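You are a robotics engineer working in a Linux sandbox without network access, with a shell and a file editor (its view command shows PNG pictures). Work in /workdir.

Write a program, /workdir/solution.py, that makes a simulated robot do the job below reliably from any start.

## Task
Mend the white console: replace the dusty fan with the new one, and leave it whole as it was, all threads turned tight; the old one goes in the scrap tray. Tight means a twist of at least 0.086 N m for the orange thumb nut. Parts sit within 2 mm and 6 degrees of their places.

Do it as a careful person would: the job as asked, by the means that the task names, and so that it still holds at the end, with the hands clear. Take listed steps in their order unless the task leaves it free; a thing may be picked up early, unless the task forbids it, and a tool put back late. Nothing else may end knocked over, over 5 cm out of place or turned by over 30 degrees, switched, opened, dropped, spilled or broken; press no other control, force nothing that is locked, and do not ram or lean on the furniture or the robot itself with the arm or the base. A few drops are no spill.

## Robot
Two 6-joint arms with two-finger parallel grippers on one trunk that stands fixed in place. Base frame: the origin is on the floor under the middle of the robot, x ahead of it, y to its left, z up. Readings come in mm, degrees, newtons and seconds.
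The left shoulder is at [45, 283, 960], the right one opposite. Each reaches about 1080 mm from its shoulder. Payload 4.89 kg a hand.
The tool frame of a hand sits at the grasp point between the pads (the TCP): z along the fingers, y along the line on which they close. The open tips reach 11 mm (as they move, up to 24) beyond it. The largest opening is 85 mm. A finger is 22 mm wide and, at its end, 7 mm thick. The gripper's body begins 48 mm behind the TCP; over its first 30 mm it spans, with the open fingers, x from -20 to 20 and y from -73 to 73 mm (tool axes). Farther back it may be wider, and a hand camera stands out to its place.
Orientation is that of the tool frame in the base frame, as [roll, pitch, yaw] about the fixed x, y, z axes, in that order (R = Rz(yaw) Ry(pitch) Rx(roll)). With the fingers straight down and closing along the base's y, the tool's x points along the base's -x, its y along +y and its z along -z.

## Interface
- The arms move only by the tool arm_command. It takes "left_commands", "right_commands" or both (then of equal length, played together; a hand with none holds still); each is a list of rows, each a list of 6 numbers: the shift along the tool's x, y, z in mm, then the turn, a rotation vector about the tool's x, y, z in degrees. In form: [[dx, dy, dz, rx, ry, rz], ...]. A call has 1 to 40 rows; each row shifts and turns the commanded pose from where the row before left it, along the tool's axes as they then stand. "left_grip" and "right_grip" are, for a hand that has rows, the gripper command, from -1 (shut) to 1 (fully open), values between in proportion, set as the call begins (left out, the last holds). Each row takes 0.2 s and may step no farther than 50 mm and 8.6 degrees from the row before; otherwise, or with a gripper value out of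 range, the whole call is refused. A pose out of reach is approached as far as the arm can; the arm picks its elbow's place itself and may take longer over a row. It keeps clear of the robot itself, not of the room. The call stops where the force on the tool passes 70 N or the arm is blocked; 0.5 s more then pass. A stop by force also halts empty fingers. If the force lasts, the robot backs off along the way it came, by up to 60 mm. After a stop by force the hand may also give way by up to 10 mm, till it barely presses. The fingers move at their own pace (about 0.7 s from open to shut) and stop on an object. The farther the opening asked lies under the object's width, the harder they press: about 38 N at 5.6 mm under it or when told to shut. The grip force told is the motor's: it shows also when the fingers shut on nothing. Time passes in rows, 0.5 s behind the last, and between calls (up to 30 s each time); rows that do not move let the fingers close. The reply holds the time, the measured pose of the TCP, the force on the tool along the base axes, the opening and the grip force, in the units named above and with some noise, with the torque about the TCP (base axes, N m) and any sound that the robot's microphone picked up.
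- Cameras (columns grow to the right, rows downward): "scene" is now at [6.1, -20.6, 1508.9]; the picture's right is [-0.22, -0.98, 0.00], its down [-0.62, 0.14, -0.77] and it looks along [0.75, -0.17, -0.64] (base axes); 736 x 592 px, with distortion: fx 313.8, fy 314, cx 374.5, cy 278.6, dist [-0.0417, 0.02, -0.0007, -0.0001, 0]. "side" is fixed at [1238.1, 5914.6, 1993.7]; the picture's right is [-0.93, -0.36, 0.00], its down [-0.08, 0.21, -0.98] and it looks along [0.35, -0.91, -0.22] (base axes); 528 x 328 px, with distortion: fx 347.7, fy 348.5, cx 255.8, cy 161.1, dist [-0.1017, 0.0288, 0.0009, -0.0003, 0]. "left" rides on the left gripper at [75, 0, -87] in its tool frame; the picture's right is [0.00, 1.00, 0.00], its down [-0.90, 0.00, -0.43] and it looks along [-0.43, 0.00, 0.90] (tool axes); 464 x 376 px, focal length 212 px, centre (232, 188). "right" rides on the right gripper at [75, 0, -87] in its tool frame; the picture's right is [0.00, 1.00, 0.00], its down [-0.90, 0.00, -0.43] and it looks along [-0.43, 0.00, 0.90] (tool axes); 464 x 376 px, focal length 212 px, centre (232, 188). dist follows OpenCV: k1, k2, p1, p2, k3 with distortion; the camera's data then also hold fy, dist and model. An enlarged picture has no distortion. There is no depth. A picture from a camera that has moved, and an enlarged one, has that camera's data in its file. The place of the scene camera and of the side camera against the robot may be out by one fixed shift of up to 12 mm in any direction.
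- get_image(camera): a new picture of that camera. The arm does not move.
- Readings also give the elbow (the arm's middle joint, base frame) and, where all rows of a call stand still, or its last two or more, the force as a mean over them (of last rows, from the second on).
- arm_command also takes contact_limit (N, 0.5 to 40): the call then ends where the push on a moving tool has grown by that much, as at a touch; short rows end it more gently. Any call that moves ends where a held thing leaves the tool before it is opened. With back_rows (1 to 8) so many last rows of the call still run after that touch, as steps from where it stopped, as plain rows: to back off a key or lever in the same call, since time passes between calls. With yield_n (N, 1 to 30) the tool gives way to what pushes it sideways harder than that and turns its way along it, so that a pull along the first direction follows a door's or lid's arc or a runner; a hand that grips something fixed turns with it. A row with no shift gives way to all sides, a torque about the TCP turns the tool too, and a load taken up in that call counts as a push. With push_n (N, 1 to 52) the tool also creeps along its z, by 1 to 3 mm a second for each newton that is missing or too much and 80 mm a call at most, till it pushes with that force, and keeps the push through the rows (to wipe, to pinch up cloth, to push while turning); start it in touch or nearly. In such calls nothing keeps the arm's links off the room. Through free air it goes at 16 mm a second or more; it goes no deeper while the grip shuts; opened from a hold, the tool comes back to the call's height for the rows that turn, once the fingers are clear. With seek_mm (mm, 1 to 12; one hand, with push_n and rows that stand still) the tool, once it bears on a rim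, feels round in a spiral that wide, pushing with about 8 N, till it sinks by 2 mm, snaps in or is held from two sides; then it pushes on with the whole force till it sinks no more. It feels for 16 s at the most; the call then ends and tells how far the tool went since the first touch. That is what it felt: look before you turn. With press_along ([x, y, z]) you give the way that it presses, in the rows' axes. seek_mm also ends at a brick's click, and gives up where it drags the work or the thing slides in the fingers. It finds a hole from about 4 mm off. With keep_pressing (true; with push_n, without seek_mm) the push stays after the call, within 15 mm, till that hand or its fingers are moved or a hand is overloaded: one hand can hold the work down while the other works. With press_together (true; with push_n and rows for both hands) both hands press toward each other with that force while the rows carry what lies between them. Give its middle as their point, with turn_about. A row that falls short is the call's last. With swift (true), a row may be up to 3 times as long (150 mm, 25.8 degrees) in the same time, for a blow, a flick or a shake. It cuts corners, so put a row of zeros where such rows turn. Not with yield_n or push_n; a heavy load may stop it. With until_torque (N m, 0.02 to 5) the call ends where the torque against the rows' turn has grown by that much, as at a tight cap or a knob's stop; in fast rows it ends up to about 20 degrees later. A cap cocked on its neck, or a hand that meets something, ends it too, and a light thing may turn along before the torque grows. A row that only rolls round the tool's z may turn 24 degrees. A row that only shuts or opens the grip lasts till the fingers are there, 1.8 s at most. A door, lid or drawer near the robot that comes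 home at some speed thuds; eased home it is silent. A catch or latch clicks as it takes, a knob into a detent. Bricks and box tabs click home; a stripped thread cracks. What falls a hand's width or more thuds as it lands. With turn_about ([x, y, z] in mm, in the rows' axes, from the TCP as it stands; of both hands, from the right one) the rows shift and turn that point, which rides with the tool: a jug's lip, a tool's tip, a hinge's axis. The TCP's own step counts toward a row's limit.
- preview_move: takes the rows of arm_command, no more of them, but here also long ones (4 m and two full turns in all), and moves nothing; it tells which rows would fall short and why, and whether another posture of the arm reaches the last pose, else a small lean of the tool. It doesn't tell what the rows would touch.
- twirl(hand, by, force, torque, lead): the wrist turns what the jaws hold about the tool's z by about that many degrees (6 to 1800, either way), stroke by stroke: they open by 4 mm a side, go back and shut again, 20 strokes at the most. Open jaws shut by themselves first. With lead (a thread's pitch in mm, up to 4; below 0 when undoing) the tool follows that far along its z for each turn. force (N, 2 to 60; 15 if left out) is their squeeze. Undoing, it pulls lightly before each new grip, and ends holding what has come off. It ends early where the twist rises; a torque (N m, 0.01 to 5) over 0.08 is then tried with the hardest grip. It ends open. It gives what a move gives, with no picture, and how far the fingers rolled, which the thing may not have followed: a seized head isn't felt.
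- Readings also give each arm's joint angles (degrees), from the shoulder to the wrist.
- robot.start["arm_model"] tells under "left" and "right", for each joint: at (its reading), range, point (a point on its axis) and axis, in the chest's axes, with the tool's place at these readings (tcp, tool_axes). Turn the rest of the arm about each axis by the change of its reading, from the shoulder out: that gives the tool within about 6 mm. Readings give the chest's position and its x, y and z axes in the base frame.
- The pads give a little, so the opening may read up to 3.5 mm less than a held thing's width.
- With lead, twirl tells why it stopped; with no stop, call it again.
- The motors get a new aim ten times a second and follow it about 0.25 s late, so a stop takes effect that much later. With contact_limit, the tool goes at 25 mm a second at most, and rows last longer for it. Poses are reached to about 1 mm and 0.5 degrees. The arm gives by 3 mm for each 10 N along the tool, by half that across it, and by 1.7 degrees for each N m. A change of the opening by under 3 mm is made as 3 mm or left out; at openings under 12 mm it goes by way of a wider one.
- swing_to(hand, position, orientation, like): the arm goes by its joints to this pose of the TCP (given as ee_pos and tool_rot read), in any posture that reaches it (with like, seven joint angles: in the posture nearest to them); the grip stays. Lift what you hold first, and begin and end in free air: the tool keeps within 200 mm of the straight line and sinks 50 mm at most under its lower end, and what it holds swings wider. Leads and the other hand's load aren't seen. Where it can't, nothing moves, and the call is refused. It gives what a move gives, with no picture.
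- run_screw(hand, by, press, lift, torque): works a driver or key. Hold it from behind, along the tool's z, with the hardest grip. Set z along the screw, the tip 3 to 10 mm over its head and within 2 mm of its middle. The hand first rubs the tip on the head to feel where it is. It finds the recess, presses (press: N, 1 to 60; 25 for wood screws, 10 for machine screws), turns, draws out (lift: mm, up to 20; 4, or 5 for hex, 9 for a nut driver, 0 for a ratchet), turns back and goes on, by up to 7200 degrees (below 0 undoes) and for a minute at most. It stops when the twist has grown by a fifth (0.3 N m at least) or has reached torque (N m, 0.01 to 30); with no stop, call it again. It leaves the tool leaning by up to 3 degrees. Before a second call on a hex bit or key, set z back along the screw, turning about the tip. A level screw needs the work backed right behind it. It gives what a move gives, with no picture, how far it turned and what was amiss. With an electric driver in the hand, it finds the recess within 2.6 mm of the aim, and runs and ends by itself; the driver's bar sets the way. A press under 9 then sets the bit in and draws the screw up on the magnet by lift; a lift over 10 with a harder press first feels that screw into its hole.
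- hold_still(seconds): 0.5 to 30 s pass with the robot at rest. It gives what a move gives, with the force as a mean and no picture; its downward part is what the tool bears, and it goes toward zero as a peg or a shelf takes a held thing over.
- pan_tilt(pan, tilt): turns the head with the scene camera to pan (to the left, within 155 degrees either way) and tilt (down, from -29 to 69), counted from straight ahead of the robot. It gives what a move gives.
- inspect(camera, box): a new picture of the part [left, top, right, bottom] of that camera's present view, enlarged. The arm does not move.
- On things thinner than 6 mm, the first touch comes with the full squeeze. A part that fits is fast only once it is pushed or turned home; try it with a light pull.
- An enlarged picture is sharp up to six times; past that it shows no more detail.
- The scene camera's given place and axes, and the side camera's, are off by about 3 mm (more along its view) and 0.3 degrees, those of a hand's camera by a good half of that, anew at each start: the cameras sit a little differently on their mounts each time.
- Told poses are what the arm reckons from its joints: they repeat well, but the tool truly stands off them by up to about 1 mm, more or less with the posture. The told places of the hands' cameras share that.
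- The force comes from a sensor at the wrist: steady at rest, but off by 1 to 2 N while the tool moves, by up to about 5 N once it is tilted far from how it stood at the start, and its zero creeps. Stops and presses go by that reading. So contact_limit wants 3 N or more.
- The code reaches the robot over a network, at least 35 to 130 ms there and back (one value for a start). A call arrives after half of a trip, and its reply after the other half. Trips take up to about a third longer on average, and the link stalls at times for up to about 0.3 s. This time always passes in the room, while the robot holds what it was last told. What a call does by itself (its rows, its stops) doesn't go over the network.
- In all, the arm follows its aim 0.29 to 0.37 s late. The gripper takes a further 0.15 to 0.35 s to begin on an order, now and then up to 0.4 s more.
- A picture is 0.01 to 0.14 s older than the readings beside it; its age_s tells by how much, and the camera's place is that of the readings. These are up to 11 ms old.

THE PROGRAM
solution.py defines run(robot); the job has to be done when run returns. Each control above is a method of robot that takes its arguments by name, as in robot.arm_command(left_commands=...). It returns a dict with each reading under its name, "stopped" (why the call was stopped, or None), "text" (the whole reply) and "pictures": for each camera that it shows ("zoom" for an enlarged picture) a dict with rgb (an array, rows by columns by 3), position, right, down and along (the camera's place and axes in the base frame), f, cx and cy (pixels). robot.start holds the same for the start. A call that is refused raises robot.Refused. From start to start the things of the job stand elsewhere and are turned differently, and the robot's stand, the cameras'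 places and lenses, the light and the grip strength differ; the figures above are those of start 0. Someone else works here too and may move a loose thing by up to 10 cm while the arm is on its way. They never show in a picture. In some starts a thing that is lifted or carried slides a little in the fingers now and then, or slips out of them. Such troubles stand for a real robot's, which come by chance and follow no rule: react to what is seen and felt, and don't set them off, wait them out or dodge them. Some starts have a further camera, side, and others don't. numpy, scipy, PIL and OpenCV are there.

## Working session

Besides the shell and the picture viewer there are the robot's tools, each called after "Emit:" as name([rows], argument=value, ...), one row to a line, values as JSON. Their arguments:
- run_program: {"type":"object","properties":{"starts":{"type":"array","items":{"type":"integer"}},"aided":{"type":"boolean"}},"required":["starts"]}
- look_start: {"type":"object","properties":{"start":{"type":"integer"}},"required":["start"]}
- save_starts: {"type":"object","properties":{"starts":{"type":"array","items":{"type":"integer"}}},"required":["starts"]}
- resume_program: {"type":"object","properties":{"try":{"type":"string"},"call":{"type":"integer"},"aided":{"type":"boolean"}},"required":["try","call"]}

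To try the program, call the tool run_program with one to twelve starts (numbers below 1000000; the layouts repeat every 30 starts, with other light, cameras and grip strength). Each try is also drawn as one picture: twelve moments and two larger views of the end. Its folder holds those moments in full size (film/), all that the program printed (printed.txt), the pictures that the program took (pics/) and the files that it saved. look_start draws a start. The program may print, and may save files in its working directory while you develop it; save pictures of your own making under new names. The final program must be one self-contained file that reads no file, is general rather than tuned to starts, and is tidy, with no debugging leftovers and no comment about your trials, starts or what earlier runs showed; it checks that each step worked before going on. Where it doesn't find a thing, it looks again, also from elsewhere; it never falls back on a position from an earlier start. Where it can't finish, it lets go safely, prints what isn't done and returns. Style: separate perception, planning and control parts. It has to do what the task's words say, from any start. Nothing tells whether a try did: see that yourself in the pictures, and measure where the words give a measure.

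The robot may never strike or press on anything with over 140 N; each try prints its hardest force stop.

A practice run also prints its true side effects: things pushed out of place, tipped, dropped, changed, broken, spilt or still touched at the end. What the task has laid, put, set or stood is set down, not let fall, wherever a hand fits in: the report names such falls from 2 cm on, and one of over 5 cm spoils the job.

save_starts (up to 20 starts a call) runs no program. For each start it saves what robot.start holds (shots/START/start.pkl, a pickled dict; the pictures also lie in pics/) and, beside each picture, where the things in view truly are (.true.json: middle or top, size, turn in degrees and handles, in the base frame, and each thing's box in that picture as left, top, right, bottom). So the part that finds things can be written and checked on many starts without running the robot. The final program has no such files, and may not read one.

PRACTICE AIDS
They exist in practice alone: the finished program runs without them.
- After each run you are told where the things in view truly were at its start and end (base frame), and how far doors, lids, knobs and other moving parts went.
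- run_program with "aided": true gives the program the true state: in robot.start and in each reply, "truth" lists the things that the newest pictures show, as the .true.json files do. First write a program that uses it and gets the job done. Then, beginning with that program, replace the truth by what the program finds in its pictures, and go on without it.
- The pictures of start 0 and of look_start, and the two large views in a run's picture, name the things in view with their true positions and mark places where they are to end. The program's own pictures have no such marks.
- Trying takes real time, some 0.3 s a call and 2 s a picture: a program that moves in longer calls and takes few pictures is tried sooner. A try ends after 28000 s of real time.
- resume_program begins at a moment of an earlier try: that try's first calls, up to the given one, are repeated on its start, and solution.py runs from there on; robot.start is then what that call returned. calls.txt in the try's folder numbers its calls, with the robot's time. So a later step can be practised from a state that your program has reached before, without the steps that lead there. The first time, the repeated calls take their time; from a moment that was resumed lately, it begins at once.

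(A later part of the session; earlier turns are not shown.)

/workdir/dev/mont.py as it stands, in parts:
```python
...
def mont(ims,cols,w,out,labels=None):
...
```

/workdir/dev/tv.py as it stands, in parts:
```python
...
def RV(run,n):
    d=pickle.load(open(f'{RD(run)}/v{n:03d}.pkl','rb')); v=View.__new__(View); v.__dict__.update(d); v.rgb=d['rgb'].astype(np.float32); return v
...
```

```bash
cd /workdir && grep -v "fit v" runs/051_start84/log.txt | cut -c1-190 | sed -n 30,150p; python3 - <<'PY'
exec(open('dev/tv.py').read())
ns=list(range(3,11))
ims=[np.clip(255*(RV('051_start84',n).rgb[:,:,::-1]/255)**.8,0,255).astype(np.uint8) for n in ns]
mont(ims,4,460,'dev/t.png',[str(n) for n in ns])
PY
```

```text
set_down  t583 #277
  #278 t584  n5 {} [-94.84  -0.02  57.73] y-179.87 t0.19 j-107 F [-0.9, -1.3, 0.4] Tz 0.0 w 16.1 42.9 
      TRUE orange thumb nut [-93.79  -0.98  31.43] y-46.87 t0.11 tilt 0 {}
  #279 t588  n18 {'_limit': 4.0} [-94.86  -0.36  27.03] y-179.87 t0.19 j-107 F [0.3, -0.7, 1.9] Tz 0.01 w 16.1 42.8 stopped in row 16 touch
      TRUE orange thumb nut [-93.81  -1.04   0.43] y-46.87 t0.11 tilt 0 {}
  #280 t590  n1 {'t_grip': -0.36} [-94.86  -0.36  27.03] y-179.87 t0.19 j-107 F [0.4, -0.9, 1.4] Tz 0.01 w 26.9 0.0 
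  #281 t591  n2 {} [-95.05  -0.23  57.33] y-179.87 t0.26 j-107 F [0.5, -1.0, 0.4] Tz -0.02 w 26.9 0.1 
find first nut t591 #281
examine first nut t591 #281
  #282 t593  n8 {} [-95.05  -0.38  57.03] y-0.27 t0.48 j74 F [0.4, -0.7, 0.2] Tz -0.01 w 26.9 0.0 
  #283 t596  n4 {'t_grip': 1.0} [-19.33   0.14  49.68] y-0.07 t0.33 j68 F [0.2, -0.7, 0.6] Tz 0.0 w 85.1 0.0 
  #284 view 3 zoom
  #285 t597  n4 {'t_grip': 1.0} [-94.77  -0.67  49.73] y0.43 t0.31 j73 F [0.3, -0.8, 0.7] Tz -0.01 w 85.1 0.1 
  #286 view 4 zoom
    NUT upright 0.92 [-94.46   0.04   5.54] axis [0. 0. 1.] other 0.00
    NUT upturned 0.80 [-94.5    0.06   5.53] axis [-0. -0. -1.] other 0.00
    NUT toppled 0.81 [-94.37  -0.12   5.8 ] axis [ 0.33  0.66 -0.68] other 0.81
stand_up first nut t597 #286
  #287 t601  n8 {} [-94.85  -0.46  49.83] y179.63 t0.20 j-106 F [-0.1, -1.4, 0.7] Tz -0.01 w 85.1 0.0 
  #288 t603  n5 {'t_grip': -0.36} [-80.7    0.16  60.72] y179.90 t20.13 j-115 F [-0.4, -0.4, 0.9] Tz -0.05 w 27.1 0.0 
  #289 t604  n5 {'_limit': 6} [-82.12  -0.16  41.42] y179.90 t20.13 j-114 F [-0.6, -0.2, 1.3] Tz -0.04 w 27.1 0.0 
  #290 t606  n3 {} [-82.05  -0.09  41.72] y180.00 t20.13 j-115 F [0.0, -0.3, 1.2] Tz -0.04 w 27.1 0.1 
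  #291 t607  n3 {} [-81.91  -0.09  41.02] y180.00 t20.13 j-115 F [-0.6, -0.5, 1.7] Tz -0.06 w 27.1 0.1 
  #292 t609  n6 {'_limit': 6} [-85.88   0.58  28.82] y-179.90 t20.13 j-114 F [-0.5, -0.4, 1.1] Tz -0.06 w 27.1 0.0 
  #293 t610  n1 {'t_grip': -0.59} [-85.88   0.58  28.82] y-179.90 t20.13 j-114 F [-0.5, -0.5, 1.0] Tz -0.06 w 17.2 0.1 
      TRUE orange thumb nut [-94.52  -0.34   0.43] y-46.87 t0.11 tilt 0 {}
  #294 t612  n1 {'t_grip': -1.0} [-85.81   0.66  28.82] y-179.90 t20.13 j-114 F [-0.7, -0.8, 1.3] Tz -0.05 w 16.1 42.8 
  #295 t614  n5 {'_limit': 9.6} [-85.87   0.6   39.82] y-179.90 t20.13 j-114 F [-1.1, 0.1, 1.0] Tz -0.07 w 16.1 42.8 
      TRUE orange thumb nut [-94.51  -0.32  11.43] y-46.87 t0.11 tilt 0 {}
  #296 t615  n2 {} [-85.87   0.48  50.02] y-179.90 t20.13 j-114 F [-0.7, -0.6, 1.0] Tz -0.06 w 16.1 42.7 
      TRUE orange thumb nut [-94.51  -0.3   21.43] y-46.87 t0.11 tilt 0 {}
set_down  t615 #296
  #297 t618  n12 {} [-115.21    0.35   52.74] y179.81 t60.07 j-89 F [2.6, -3.5, -1.2] Tz 0.06 w 16.1 42.9 
      TRUE orange thumb nut [-93.09  -0.28  28.42] y-80.87 t0.11 tilt 80 {}
  #298 t622  n18 {'_limit': 4.0} [-116.22    0.57   21.84] y179.81 t60.07 j-89 F [2.7, -2.8, 0.0] Tz 0.02 w 16.1 42.5 stopped in row 16 touch
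      TRUE orange thumb nut [-93.82   0.37  -2.58] y-80.87 t0.11 tilt 80 {}
  #299 t623  n1 {'t_grip': -0.36} [-116.22    0.57   21.84] y179.81 t60.07 j-89 F [2.5, -2.6, -0.6] Tz 0.02 w 26.9 0.0 
      TRUE orange thumb nut [-96.64  -2.47  -2.57] y-89.87 t0.11 tilt 90 {}
  #300 t624  n2 {} [-115.99    0.84   51.54] y179.81 t60.07 j-89 F [2.4, -2.7, -1.6] Tz 0.01 w 26.9 0.1 
find first nut t624 #300
examine first nut t624 #300
  #301 t627  n8 {} [-116.06    0.63   51.94] y1.11 t59.97 j90 F [2.4, -2.9, -1.6] Tz 0.04 w 26.9 0.1 
  #302 t630  n10 {'t_grip': 1.0} [-15.16   0.08  49.58] y-0.17 t0.17 j68 F [-0.1, -0.4, 0.8] Tz 0.0 w 85.1 0.1 
  #303 view 5 zoom
  #304 t632  n4 {'t_grip': 1.0} [-91.31   0.12  50.32] y0.33 t0.03 j73 F [0.3, -1.6, 0.3] Tz 0.01 w 85.1 0.1 
  #305 view 6 zoom
    NUT upright 0.24 [-99.43  -1.06   7.87] axis [0. 0. 1.] other 0.00
    NUT upturned 0.25 [-101.28   -1.     11.2 ] axis [-0. -0. -1.] other 0.00
    NUT toppled 0.85 [-97.32  -0.94   7.04] axis [-1.    0.    0.02] other 0.68
stand_up first nut t632 #305
  #306 t635  n8 {} [-91.17   0.12  50.12] y179.63 t0.17 j-107 F [0.6, -1.5, 1.0] Tz -0.01 w 85.1 0.1 
  #307 t637  n5 {'t_grip': -0.36} [-84.09  -0.27  60.42] y179.80 t19.93 j-114 F [-0.4, -0.3, 1.7] Tz -0.06 w 27.1 0.0 
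  #308 t639  n6 {'_limit': 6} [-83.82  -1.58  39.02] y-179.81 t20.24 j-115 F [-0.1, 0.3, 1.1] Tz -0.02 w 27.1 0.2 
  #309 t640  n3 {} [-84.53  -0.45  38.92] y179.80 t19.84 j-114 F [-0.6, -0.3, 0.9] Tz -0.05 w 27.1 0.0 
  #310 t642  n3 {} [-84.24  -1.3   39.52] y179.70 t19.84 j-114 F [-0.7, -0.6, 0.8] Tz -0.06 w 27.1 0.0 
  #311 t644  n6 {'_limit': 6} [-88.85  -1.26  26.62] y179.70 t19.84 j-114 F [0.0, 0.0, 3.0] Tz -0.02 w 27.6 0.6 
  #312 t645  n1 {'t_grip': -0.59} [-88.63  -0.91  27.02] y179.80 t19.84 j-114 F [-0.8, -0.5, 3.9] Tz -0.07 w 17.7 0.1 
  #313 t647  n1 {'t_grip': -1.0} [-88.71  -0.7   27.22] y179.80 t19.83 j-114 F [-0.4, -0.5, 4.3] Tz -0.06 w 14.7 42.8 
      TRUE orange thumb nut [-95.93  -1.76  -2.57] y-90.87 t0.11 tilt 90 {}
  #314 t649  n5 {'_limit': 9.6} [-88.84  -1.1   36.82] y179.80 t19.84 j-114 F [-0.5, 0.0, 1.1] Tz -0.05 w 14.7 42.8 
      TRUE orange thumb nut [-95.93  -1.74   7.43] y-90.87 t0.11 tilt 90 {}
  #315 t650  n2 {} [-88.83  -1.08  49.62] y179.80 t19.84 j-114 F [-0.4, -0.9, 0.3] Tz -0.09 w 14.7 42.3 
      TRUE orange thumb nut [-95.92  -1.72  20.43] y-90.87 t0.11 tilt 90 {}
set_down  t650 #315
  #316 t653  n12 {} [-116.2     0.35   53.14] y-179.79 t59.97 j-89 F [2.6, -3.6, -0.8] Tz 0.07 w 14.7 42.9 
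      TRUE orange thumb nut [-97.33  -0.28  35.43] y-109.87 t0.11 tilt 170 {}
  #317 t657  n18 {'_limit': 4.0} [-115.93    0.15   21.84] y-179.89 t59.97 j-89 F [1.5, -2.7, 0.3] Tz 0.07 w 14.7 43.0 stopped in row 16 touch
      TRUE orange thumb nut [-97.35  -0.33   4.43] y-109.87 t0.11 tilt 170 {}
  #318 t659  n1 {'t_grip': -0.36} [-116.01    0.08   21.84] y-179.79 t59.97 j-89 F [1.9, -2.4, -0.5] Tz 0.05 w 26.9 0.0 
      TRUE orange thumb nut [-98.76  -0.35   0.43] y-111.87 t0.11 tilt 180 {}
  #319 t660  n2 {} [-115.92    0.2    51.94] y-179.89 t59.97 j-89 F [2.4, -3.5, -1.3] Tz 0.07 w 26.9 0.1 
find first nut t660 #319
examine first nut t660 #319
  #320 t662  n8 {} [-115.99    0.13   51.94] y0.91 t59.97 j90 F [2.0, -3.0, -1.4] Tz 0.08 w 26.9 0.0 
  #321 t665  n10 {'t_grip': 1.0} [-14.94   0.29  49.98] y0.03 t0.03 j68 F [0.1, -0.6, 0.5] Tz -0.01 w 85.1 0.0 
  #322 view 7 zoom
  #323 t667  n4 {'t_grip': 1.0} [-89.05   0.26  49.62] y0.03 t0.07 j73 F [0.3, -1.0, 1.0] Tz 0.0 w 85.1 0.0 
  #324 view 8 zoom
    NUT upright 0.86 [-99.51   0.64   4.03] axis [0. 0. 1.] other 0.00
    NUT upturned 0.98 [-99.51   0.65   3.98] axis [-0. -0. -1.] other 0.00
    NUT toppled 0.82 [-99.52   0.85   4.53] axis [-0.7  -0.08  0.71] other 0.82
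recover first nut t667 #324
stand_up first nut t667 #324
  #325 t670  n8 {} [-88.98   0.19  49.72] y179.93 t0.21 j-107 F [-0.2, -1.3, 1.1] Tz -0.01 w 85.1 0.1 
  #326 t672  n5 {'t_grip': -0.36} [-86.5    0.99  60.22] y179.89 t20.33 j-114 F [-1.0, -0.5, 1.2] Tz -0.07 w 27.1 0.0 
  #327 t674  n5 {'_limit': 6} [-86.79  -0.32  40.32] y179.80 t19.93 j-114 F [-0.1, 0.5, 1.3] Tz 0.0 w 27.1 0.0 
  #328 t675  n3 {} [-86.44   0.46  39.82] y-179.80 t19.94 j-114 F [-0.6, -0.5, 1.0] Tz -0.07 w 27.1 0.1 
  #329 t677  n6 {'_limit': 6} [-91.33   0.78  28.02] y-179.80 t19.94 j-114 F [-0.2, -0.6, 2.1] Tz -0.04 w 27.1 0.0 
  #330 t679  n1 {'t_grip': -0.59} [-91.25   0.85  27.72] y-179.80 t19.93 j-114 F [-0.1, -0.5, 2.2] Tz -0.04 w 17.2 0.1 
  #331 t680  n1 {'t_grip': -1.0} [-91.18   0.78  27.82] y-179.80 t19.94 j-114 F [-0.3, -0.8, 2.4] Tz -0.05 w 14.7 42.5 
      TRUE orange thumb nut [-98.76  -0.35   0.43] y-112.87 t0.11 tilt 179 {}
  #332 t682  n5 {'_limit': 9.6} [-91.18   0.66  38.22] y-179.80 t19.93 j-114 F [0.1, -0.5, 1.1] Tz -0.04 w 14.7 42.7 
      TRUE orange thumb nut [-98.76  -0.33  10.43] y-112.87 t0.11 tilt 179 {}
  #333 t683  n2 {} [-91.38   0.47  50.32] y-179.80 t19.94 j-114 F [0.2, -0.2, 0.3] Tz -0.01 w 14.7 42.8 
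      TRUE orange thumb nut [-98.75  -0.31  22.43] y-112.87 t0.11 tilt 179 {}
set_down  t683 #333
  #334 t687  n12 {} [-115.5     1.34   52.23] y-179.89 t59.87 j-90 F [3.0, -3.5, -1.3] Tz 0.05 w 14.7 42.8 
      TRUE orange thumb nut [-94.51   1.13  29.42] y-93.87 t0.11 tilt 100 {}
  #335 t690  n18 {'_limit': 4.0} [-115.72    0.93   21.74] y-179.99 t60.07 j-90 F [2.4, -2.5, 0.0] Tz 0.01 w 14.7 42.5 stopped in row 16 touch
      TRUE orange thumb nut [-95.23   0.37  -1.58] y-93.87 t0.11 tilt 100 {}
  #336 t692  n1 {'t_grip': -0.36} [-115.8     0.86   21.74] y-179.99 t60.07 j-90 F [2.2, -2.2, -1.0] Tz 0.01 w 26.9 0.1 
      TRUE orange thumb nut [-96.65   0.36  -2.57] y-89.87 t0.11 tilt 90 {}
  #337 t693  n2 {} [-115.85    0.98   52.34] y-179.99 t59.97 j-90 F [2.1, -3.0, -1.6] Tz 0.06 w 26.9 0.0 
find first nut t693 #337
examine first nut t693 #337
  #338 t695  n8 {} [-115.78    1.05   51.84] y-0.19 t60.07 j90 F [2.7, -2.3, -1.6] Tz -0.05 w 26.9 0.2 
  #339 t698  n10 {'t_grip': 1.0} [-14.52   1.28  50.18] y-0.07 t0.31 j68 F [0.7, -0.8, -0.1] Tz -0.01 w 84.9 0.1 
  #340 view 9 zoom
  #341 t700  n4 {'t_grip': 1.0} [-90.18   0.54  49.92] y-0.07 t0.13 j73 F [0.4, -1.3, 0.1] Tz 0.0 w 84.9 0.0 
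  #342 view 10 zoom
    NUT upright 0.29 [-94.88   1.65   6.3 ] axis [0. 0. 1.] other 0.00
    NUT upturned 0.25 [-100.2     1.78   10.8 ] axis [-0. -0. -1.] other 0.00
    NUT toppled 0.86 [-96.62   1.61   7.53] axis [ 0.99 -0.01 -0.13] other 0.76
stand_up first nut t700 #342
  #343 t704  n8 {} [-90.04   0.68  49.92] y179.93 t0.21 j-107 F [0.3, -1.3, 0.6] Tz 0.01 w 84.9 0.1 
  #344 t706  n5 {'t_grip': -0.36} [-83.53   1.43  60.42] y179.49 t20.13 j-114 F [-0.8, -0.5, 0.7] Tz -0.08 w 27.1 0.3 
  #345 t708  n6 {'_limit': 6} [-83.75   1.6   38.62] y179.49 t20.13 j-114 F [-0.5, -0.5, 1.8] Tz -0.03 w 27.1 0.1 
  #346 t710  n6 {'_limit': 6} [-87.86   1.57  27.22] y179.50 t20.03 j-114 F [-0.6, -0.4, 1.7] Tz -0.03 w 27.1 0.0 
  #347 t711  n1 {'t_grip': -0.59} [-87.86   1.57  27.22] y179.50 t20.03 j-114 F [-0.6, -0.7, 1.7] Tz -0.04 w 17.2 0.1 
  #348 t712  n1 {'t_grip': -1.0} [-87.86   1.57  27.22] y179.50 t20.03 j-114 F [-0.3, -0.7, 1.8] Tz -0.03 w 14.7 42.7 
      TRUE orange thumb nut [-97.35   1.07  -2.58] y-90.87 t0.11 tilt 90 {}
```

View /workdir/dev/t.png

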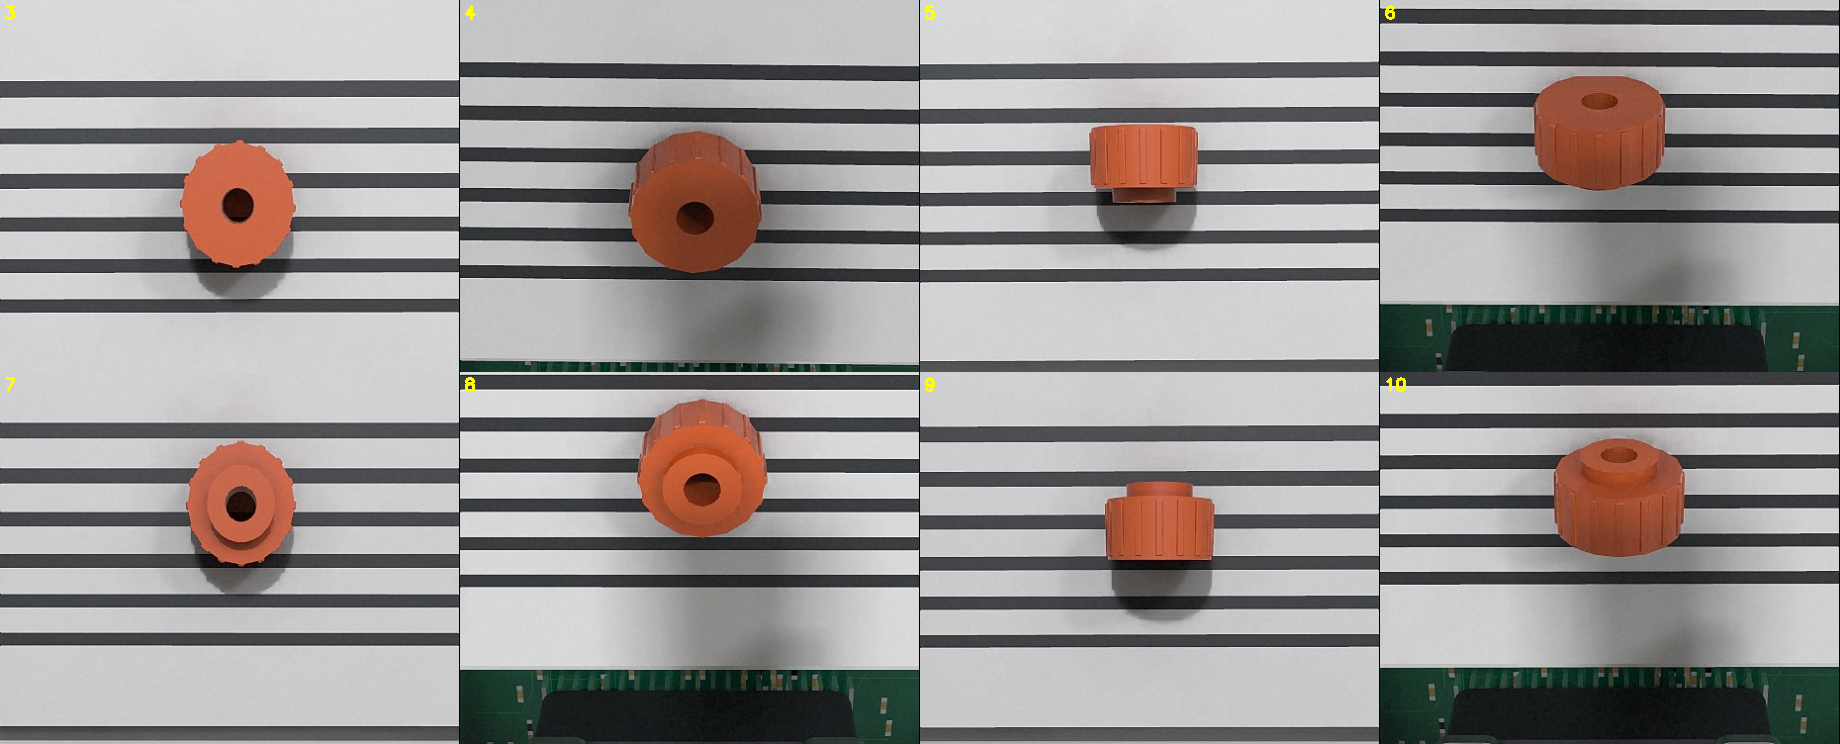

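```bash
cd /workdir; ls; ls dev dev/ex; wc -l src/*; cat src/00_head.py src/10_shapes.py
```

```text
__pycache__
dev
pics
runs
shots
solution.py
src
start0
dev:
build.sh
cal.pkl
debug.py
drop.sh
ed.py
ex
fl
full
g12
g18
geo.py
grips.py
lg
lib0.py
mont.py
resume.py
scenes0.png
scenes1.png
scenes2.png
slides.py
src_bak_a
src_bak_b
src_bak_c
sum.py
t.png
t1.py
t10.py
t11.py
t12.py
t13.py
t2.py
t3.py
t4.py
t5.py
t6.py
t7.py
t8.py
t9.py
tv.py
tz

dev/ex:
drop.py
drop_base.py
flip.py
flip_base.py
nutdrop.py
nutflip.py
nutflip_base.py
nutgrip.py
nutseek.py
ramp.py
reach.py
seekall.py
  107 src/00_head.py
  167 src/10_shapes.py
  381 src/20_vision.py
  157 src/30_spot.py
  224 src/40_plan.py
  170 src/50_arm.py
  600 src/60_job.py
 1806 total
"""Replace the dusty fan of the white console.

From the top down the console holds a hatch, a dust filter, two thumb nuts, a wire guard and the fan,
which sits on two studs. The right hand takes these out one by one, lays them on free spots, puts the
old fan in the scrap tray, and builds the stack up again round the new fan.

Lengths are in mm and angles in degrees. A pose is a 4 x 4 matrix in the base frame.
"""
from copy import copy
from dataclasses import dataclass, replace
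from itertools import product

import cv2
import numpy as np
from scipy.spatial.transform import Rotation

UP = np.array([0.0, 0.0, 1.0])


# ======================================================================================================
# Poses
# ======================================================================================================

def pose(position=(0, 0, 0), yaw=0.0, axes=None):
    result = np.eye(4)
    result[:3, :3] = Rotation.from_euler("z", yaw, degrees=True).as_matrix() if axes is None else axes
    result[:3, 3] = position
    return result


def twist(step):
    """The pose of a shift and a rotation vector, six numbers in all."""
    return pose(step[:3], axes=Rotation.from_rotvec(step[3:], degrees=True).as_matrix())


def pitched(angle):
    return twist(np.r_[0, 0, 0, 0, angle, 0])


def untwist(frame):
    return np.r_[frame[:3, 3], Rotation.from_matrix(frame[:3, :3]).as_rotvec(degrees=True)]


def inverse(frame):
    return pose(-frame[:3, :3].T @ frame[:3, 3], axes=frame[:3, :3].T)


def carry(frame, points):
    return np.asarray(points, float) @ frame[:3, :3].T + frame[:3, 3]


def raised(frame, height):
    return pose(frame[:3, 3] + height * UP, axes=frame[:3, :3])


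def at_height(frame, z):
    return raised(frame, z - frame[2, 3])


def heading(way):
    return float(np.degrees(np.arctan2(way[1], way[0])))


def yaw_of(frame):
    return heading(frame[:3, 0])


def fall_of(frame):
    """How far the frame's z stands from pointing up."""
    return float(np.degrees(np.arccos(np.clip(frame[2, 2], -1, 1))))


def tilt_of(frame):
    """How far the frame's z stands from the vertical, up or down."""
    return 90 - abs(90 - fall_of(frame))


def levelled(frame):
    return pose(frame[:3, 3], yaw_of(frame))


def trued(frame, limit=2.0):
    """The pose, levelled if it is tilted by no more than a measurement may be out."""
    return levelled(frame) if fall_of(frame) < limit else frame


def eased(frame, limit):
    """The pose, tilted back toward the level as far as it is tilted beyond a limit."""
    excess = max(tilt_of(frame) - limit, 0)
    axis = np.cross(frame[:3, 2], UP) / np.sin(np.radians(limit + excess))
    return pose(frame[:3, 3], axes=Rotation.from_rotvec(excess * axis, degrees=True).as_matrix() @ frame[:3, :3])


def apart(a, b):
    """The distance of two poses, seen from above."""
    return float(np.linalg.norm(a[:2, 3] - b[:2, 3]))


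def wrap(angle, period=360.0):
    return (angle + period / 2) % period - period / 2


def turned_near(frame, yaw, period):
    """The pose, among those that look alike every period degrees, whose yaw is nearest to the given one."""
    return frame @ pose(yaw=period * round(wrap(yaw - yaw_of(frame)) / period))


# ======================================================================================================
# Perception: what the things look like
# ======================================================================================================
# A shape is a set of points on a thing's edges, one row each: position (3), the normal in the plane of
# the edge (3), a sign (1 if the normal points to the brighter side, -1 to the darker, 0 if unknown) and
# a side (1 if the edge shows only where its normal points toward the camera, -1 only away from it).

def edge(start, end, z, sign=0, spacing=3.0):
    """A straight edge. Its normal points to the right of the way from start to end."""
    start, end = np.array(start, float), np.array(end, float)
    length = np.linalg.norm(end - start)
    count = max(1, round(length / spacing))
    way = (end - start) / length
    xy = start + np.outer((np.arange(count) + 0.5) / count * length, way)
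    return np.c_[xy, np.tile([z, way[1], -way[0], 0.0, sign, 0], (count, 1))]


def box(centre, half, z, sign=0, spacing=3.0, corner=0.0):
    """The four sides of a rectangle, less its corners, with the normals outward."""
    (x, y), (a, b) = centre, half
    c, d = a - corner, b - corner
    return np.vstack([edge((x - c, y - b), (x + c, y - b), z, sign, spacing),
                      edge((x + a, y - d), (x + a, y + d), z, sign, spacing),
                      edge((x + c, y + b), (x - c, y + b), z, sign, spacing),
                      edge((x - a, y + d), (x - a, y - d), z, sign, spacing)])


def circle(centre, radius, z, sign=0, count=24):
    angle = (np.arange(count) + 0.5) * 2 * np.pi / count
    normal = np.c_[np.cos(angle), np.sin(angle)]
    return np.c_[centre + radius * normal, np.full(count, z), normal, np.tile([0, sign, 0], (count, 1))]


def spun(shape, *angles):
    """Copies of a shape, turned about its z."""
    turns = [pose(yaw=angle) for angle in angles]
    return np.vstack([np.c_[carry(t, shape[:, :3]), carry(t, shape[:, 3:6]), shape[:, 6:]] for t in turns])


def spokes(inner, outer, half, z):
    """Both sides of four bars along the diagonals."""
    return spun(np.vstack([edge((inner, y), (outer, y), z, 0, 2) for y in (-half, half)]), 45, 135, 225, 315)


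def lifted(shape, height):
    return shape + [0, 0, height, 0, 0, 0, 0, 0]


def near_side(shape):
    return shape + [0, 0, 0, 0, 0, 0, 0, 1]


def far_side(shape):
    return shape - [0, 0, 0, 0, 0, 0, 0, 1]


@dataclass(eq=False)
class Kind:
    """A sort of thing. Its frame sits in the middle of its underside."""
    shape: np.ndarray
    half: tuple             # half of its length and of its width
    face: float             # the height of the face that holds most of the shape
    height: float
    period: float           # it looks the same after a turn by this much
    grain: float = 1.0      # the size of a pixel in a search for it
    channel: tuple = (0.3, 0.5, 0.2)    # the mix of red, green and blue to which the signs apply
    grip_width: float = 0.0
    grip_floor: float = 0.0             # the height down to which the finger tips may reach
    good: float = 0.7                   # the least quality of a true fit
    thickness: float = 0.0              # of its rim, which ends at the face

    @property
    def round(self):
        return self.period == 1

    @property
    def radius(self):
        return float(np.hypot(*self.half))

    @property
    def body(self):
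        """A box round the thing, with its low and its high corner."""
        return np.array([[(-self.half[0], -self.half[1], 0), (*self.half, self.face)]], float)

    @property
    def corners(self):
        return np.array(list(product(*zip(*self.body[0]))))

    def surround(self, place, margin):
        """The corners of a box that is a margin wider than the thing at this place."""
        return carry(place, self.corners + margin * np.sign(self.corners * [1, 1, 0]))


STUD_PITCH = 25.0           # the studs stand this far from the middle along both of the console's axes
STEEP = 15.0                # a nut that is tilted by more than this has fallen over
MESH_PITCH = 2.2            # of the dust filter's wires
QUARTERS = (0, 90, 180, 270)

CONSOLE_VENTS = spun(np.vstack([box((80 + 6 * i, 0), (1.0, 70), 0, 1, 10, 0.5) for i in range(6)]), 0, 180)
HATCH_VENTS = spun(np.vstack([box((0, 18 + 6 * i), (52, 1.2), 6, 1, 8, 0.7) for i in range(7)]), 0, 180)
HATCH_SHAPE = np.vstack([HATCH_VENTS, far_side(box((0, 0), (29.6, 6.7), 17, 1, 3, 3)),
                         near_side(box((0, 0), (30, 7), 6.5, 1, 3, 3))])
FILTER_SHAPE = np.vstack([box((0, 0), (53.75, 53.75), 6, 1, 5, 2), box((0, 0), (22, 6), 14, -1, 2, 1),
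                          far_side(box((0, 0), (59.7, 59.7), 6, 0, 8, 2)),
                          near_side(box((0, 0), (59.7, 59.7), 0, 0, 8, 2))])
FAN_FRAME = np.vstack([box((0, 0), (30, 30), 15, 0, 2.5, 5), circle((0, 0), 27.25, 15, 0, 48),
                       near_side(box((0, 0), (30, 30), 0, 0, 2.5, 5))])
FAN_SHAPE = np.vstack([FAN_FRAME, spun(circle((25, 25), 2.5, 15, 1, 10), *QUARTERS), circle((0, 0), 8.5, 14, 0, 24)])
UPTURNED_FAN_SHAPE = np.vstack([FAN_FRAME, spun(circle((25, 25), 3.45, 15, 0, 10), *QUARTERS),
                                circle((0, 0), 11, 15, 0, 24), spokes(13, 26, 1.15, 15)])
GUARD_WIRES = np.vstack([spun(box((25, 25), (6, 6), 2, 0, 1.5, 3), *QUARTERS), spokes(12, 27, 1.5, 2),
                         spun(circle((25, 25), 2.5, 2, 0, 10), *QUARTERS),
                         *[circle((0, 0), r + side, 1.85, 0, 20) for r in (15, 21, 27) for side in (-0.6, 0.4)]])
GUARD_SHAPE = np.vstack([GUARD_WIRES, circle((0, 0), 9, 9.5, 0, 48)])
UPTURNED_GUARD_SHAPE = lifted(np.vstack([GUARD_WIRES, circle((0, 0), 9, 2, 0, 48)]), 8)
NUT_SHAPE = np.vstack([circle((0, 0), 8.0, 10, -1, 48), circle((0, 0), 2.2, 10, 1, 16),
                       near_side(circle((0, 0), 7.9, 1.8, -1, 48))])
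UPTURNED_NUT_SHAPE = np.vstack([circle((0, 0), 8.0, 8, -1, 48), circle((0, 0), 2.2, 10, 1, 32),
                                near_side(circle((0, 0), 7.9, 0, -1, 48))])
NUT_HULL = np.vstack([circle((0, 0), radius, z)[:, :3] for radius, z in ((4.7, 0), (8.1, 2.2), (8.1, 10))])
NUT_MIDDLE = pose((0, 0, 6.0))      # of the knurled part, over the collar
TRAY_SHAPE = box((0, 0), (57.5, 52.5), 25, -1, 4, 10)

HATCH = Kind(HATCH_SHAPE, (65, 65), 6, 18, 180, grip_width=14, grip_floor=6)
FILTER = Kind(FILTER_SHAPE, (59.7, 59.7), 6, 14, 180, grip_width=12, grip_floor=6)
GUARD = Kind(GUARD_SHAPE, (31, 31), 2, 10, 90, grain=0.6, grip_width=18, grip_floor=2.5, good=0.55, thickness=2)
UPTURNED_GUARD = replace(GUARD, shape=UPTURNED_GUARD_SHAPE, face=10, grip_width=55)
FAN = Kind(FAN_SHAPE, (30, 30), 15, 15, 90, grain=0.8, grip_width=60, grip_floor=3, good=0.55, thickness=15)
UPTURNED_FAN = replace(FAN, shape=UPTURNED_FAN_SHAPE)
NUT = Kind(NUT_SHAPE, (8, 8), 10, 10, 1, grain=0.6, channel=(1.0, -0.4, -0.6), grip_width=16, grip_floor=0.3,
           good=0.55)
UPTURNED_NUT = replace(NUT, shape=UPTURNED_NUT_SHAPE, face=8)
TRAY = Kind(TRAY_SHAPE, (57.5, 52.5), 25, 25, 180, grain=1.5)
RIGHTED = {UPTURNED_GUARD: GUARD, UPTURNED_FAN: FAN}

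# The console's frame sits in the middle of its top, with x along its length. Heights count from there.
CONSOLE = Kind(np.vstack([CONSOLE_VENTS, box((0, 0), (65.5, 65.5), 0, 1, 5, 3)]), (125, 90), 0, 0, 180)
CLOSED_CONSOLE = Kind(np.vstack([CONSOLE_VENTS, lifted(HATCH_SHAPE, -6)]), (125, 90), 0, 12, 180)
HATCH_SEAT, FILTER_SEAT, NUT_SEAT, GUARD_SEAT, FAN_SEAT = -6.0, -18.0, -25.0, -27.0, -42.0
BOARD_TOP, BENCH_TOP = -68.0, -78.0
TRAY_FLOOR = 4.0
WELL_HALF = 52.0
WELL_EDGES = np.vstack([box((0, 0), (half, half), z)[:, :3] for half, z in ((65.5, 0), (60, -6), (WELL_HALF, -18))])
CONSOLE_BODY = np.array([[(-128, -93, -68), (128, 93, 1)]], float)


def sides_of(kind):
    """The kinds as which a thing may lie, with either side up."""
    return next((pair for pair in RIGHTED.items() if kind in pair), (kind,))


def tip_reach(opening):
    """How far the finger tips stand out beyond the TCP."""
    return float(np.interp(opening, [0, 14, 26, 40, 60, 70, 85], [24.2, 24.4, 23.8, 22.2, 18.8, 16.1, 11.0]))


def gripper_boxes(opening):
    """The hand as boxes in the tool frame, each with its low and its high corner."""
    inner, tip = opening / 2, tip_reach(opening)
    finger = [[(-11.5, inner, tip - 39), (11.5, inner + 8, tip)],
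              [(-8, inner + 6, tip - 50), (8, inner + 15, tip - 14)],
              [(-14, inner + 5, tip - 55), (14, inner + 26, tip - 31)],
              [(-20, min(inner + 2, 30), -75), (20, min(inner + 40, 73), tip - 42)]]
    other = [[(low[0], -high[1], low[2]), (high[0], -low[1], high[2])] for low, high in finger]
    return np.array(finger + other + [[(-30, -42, -150), (30, 42, -62)]], float)
```

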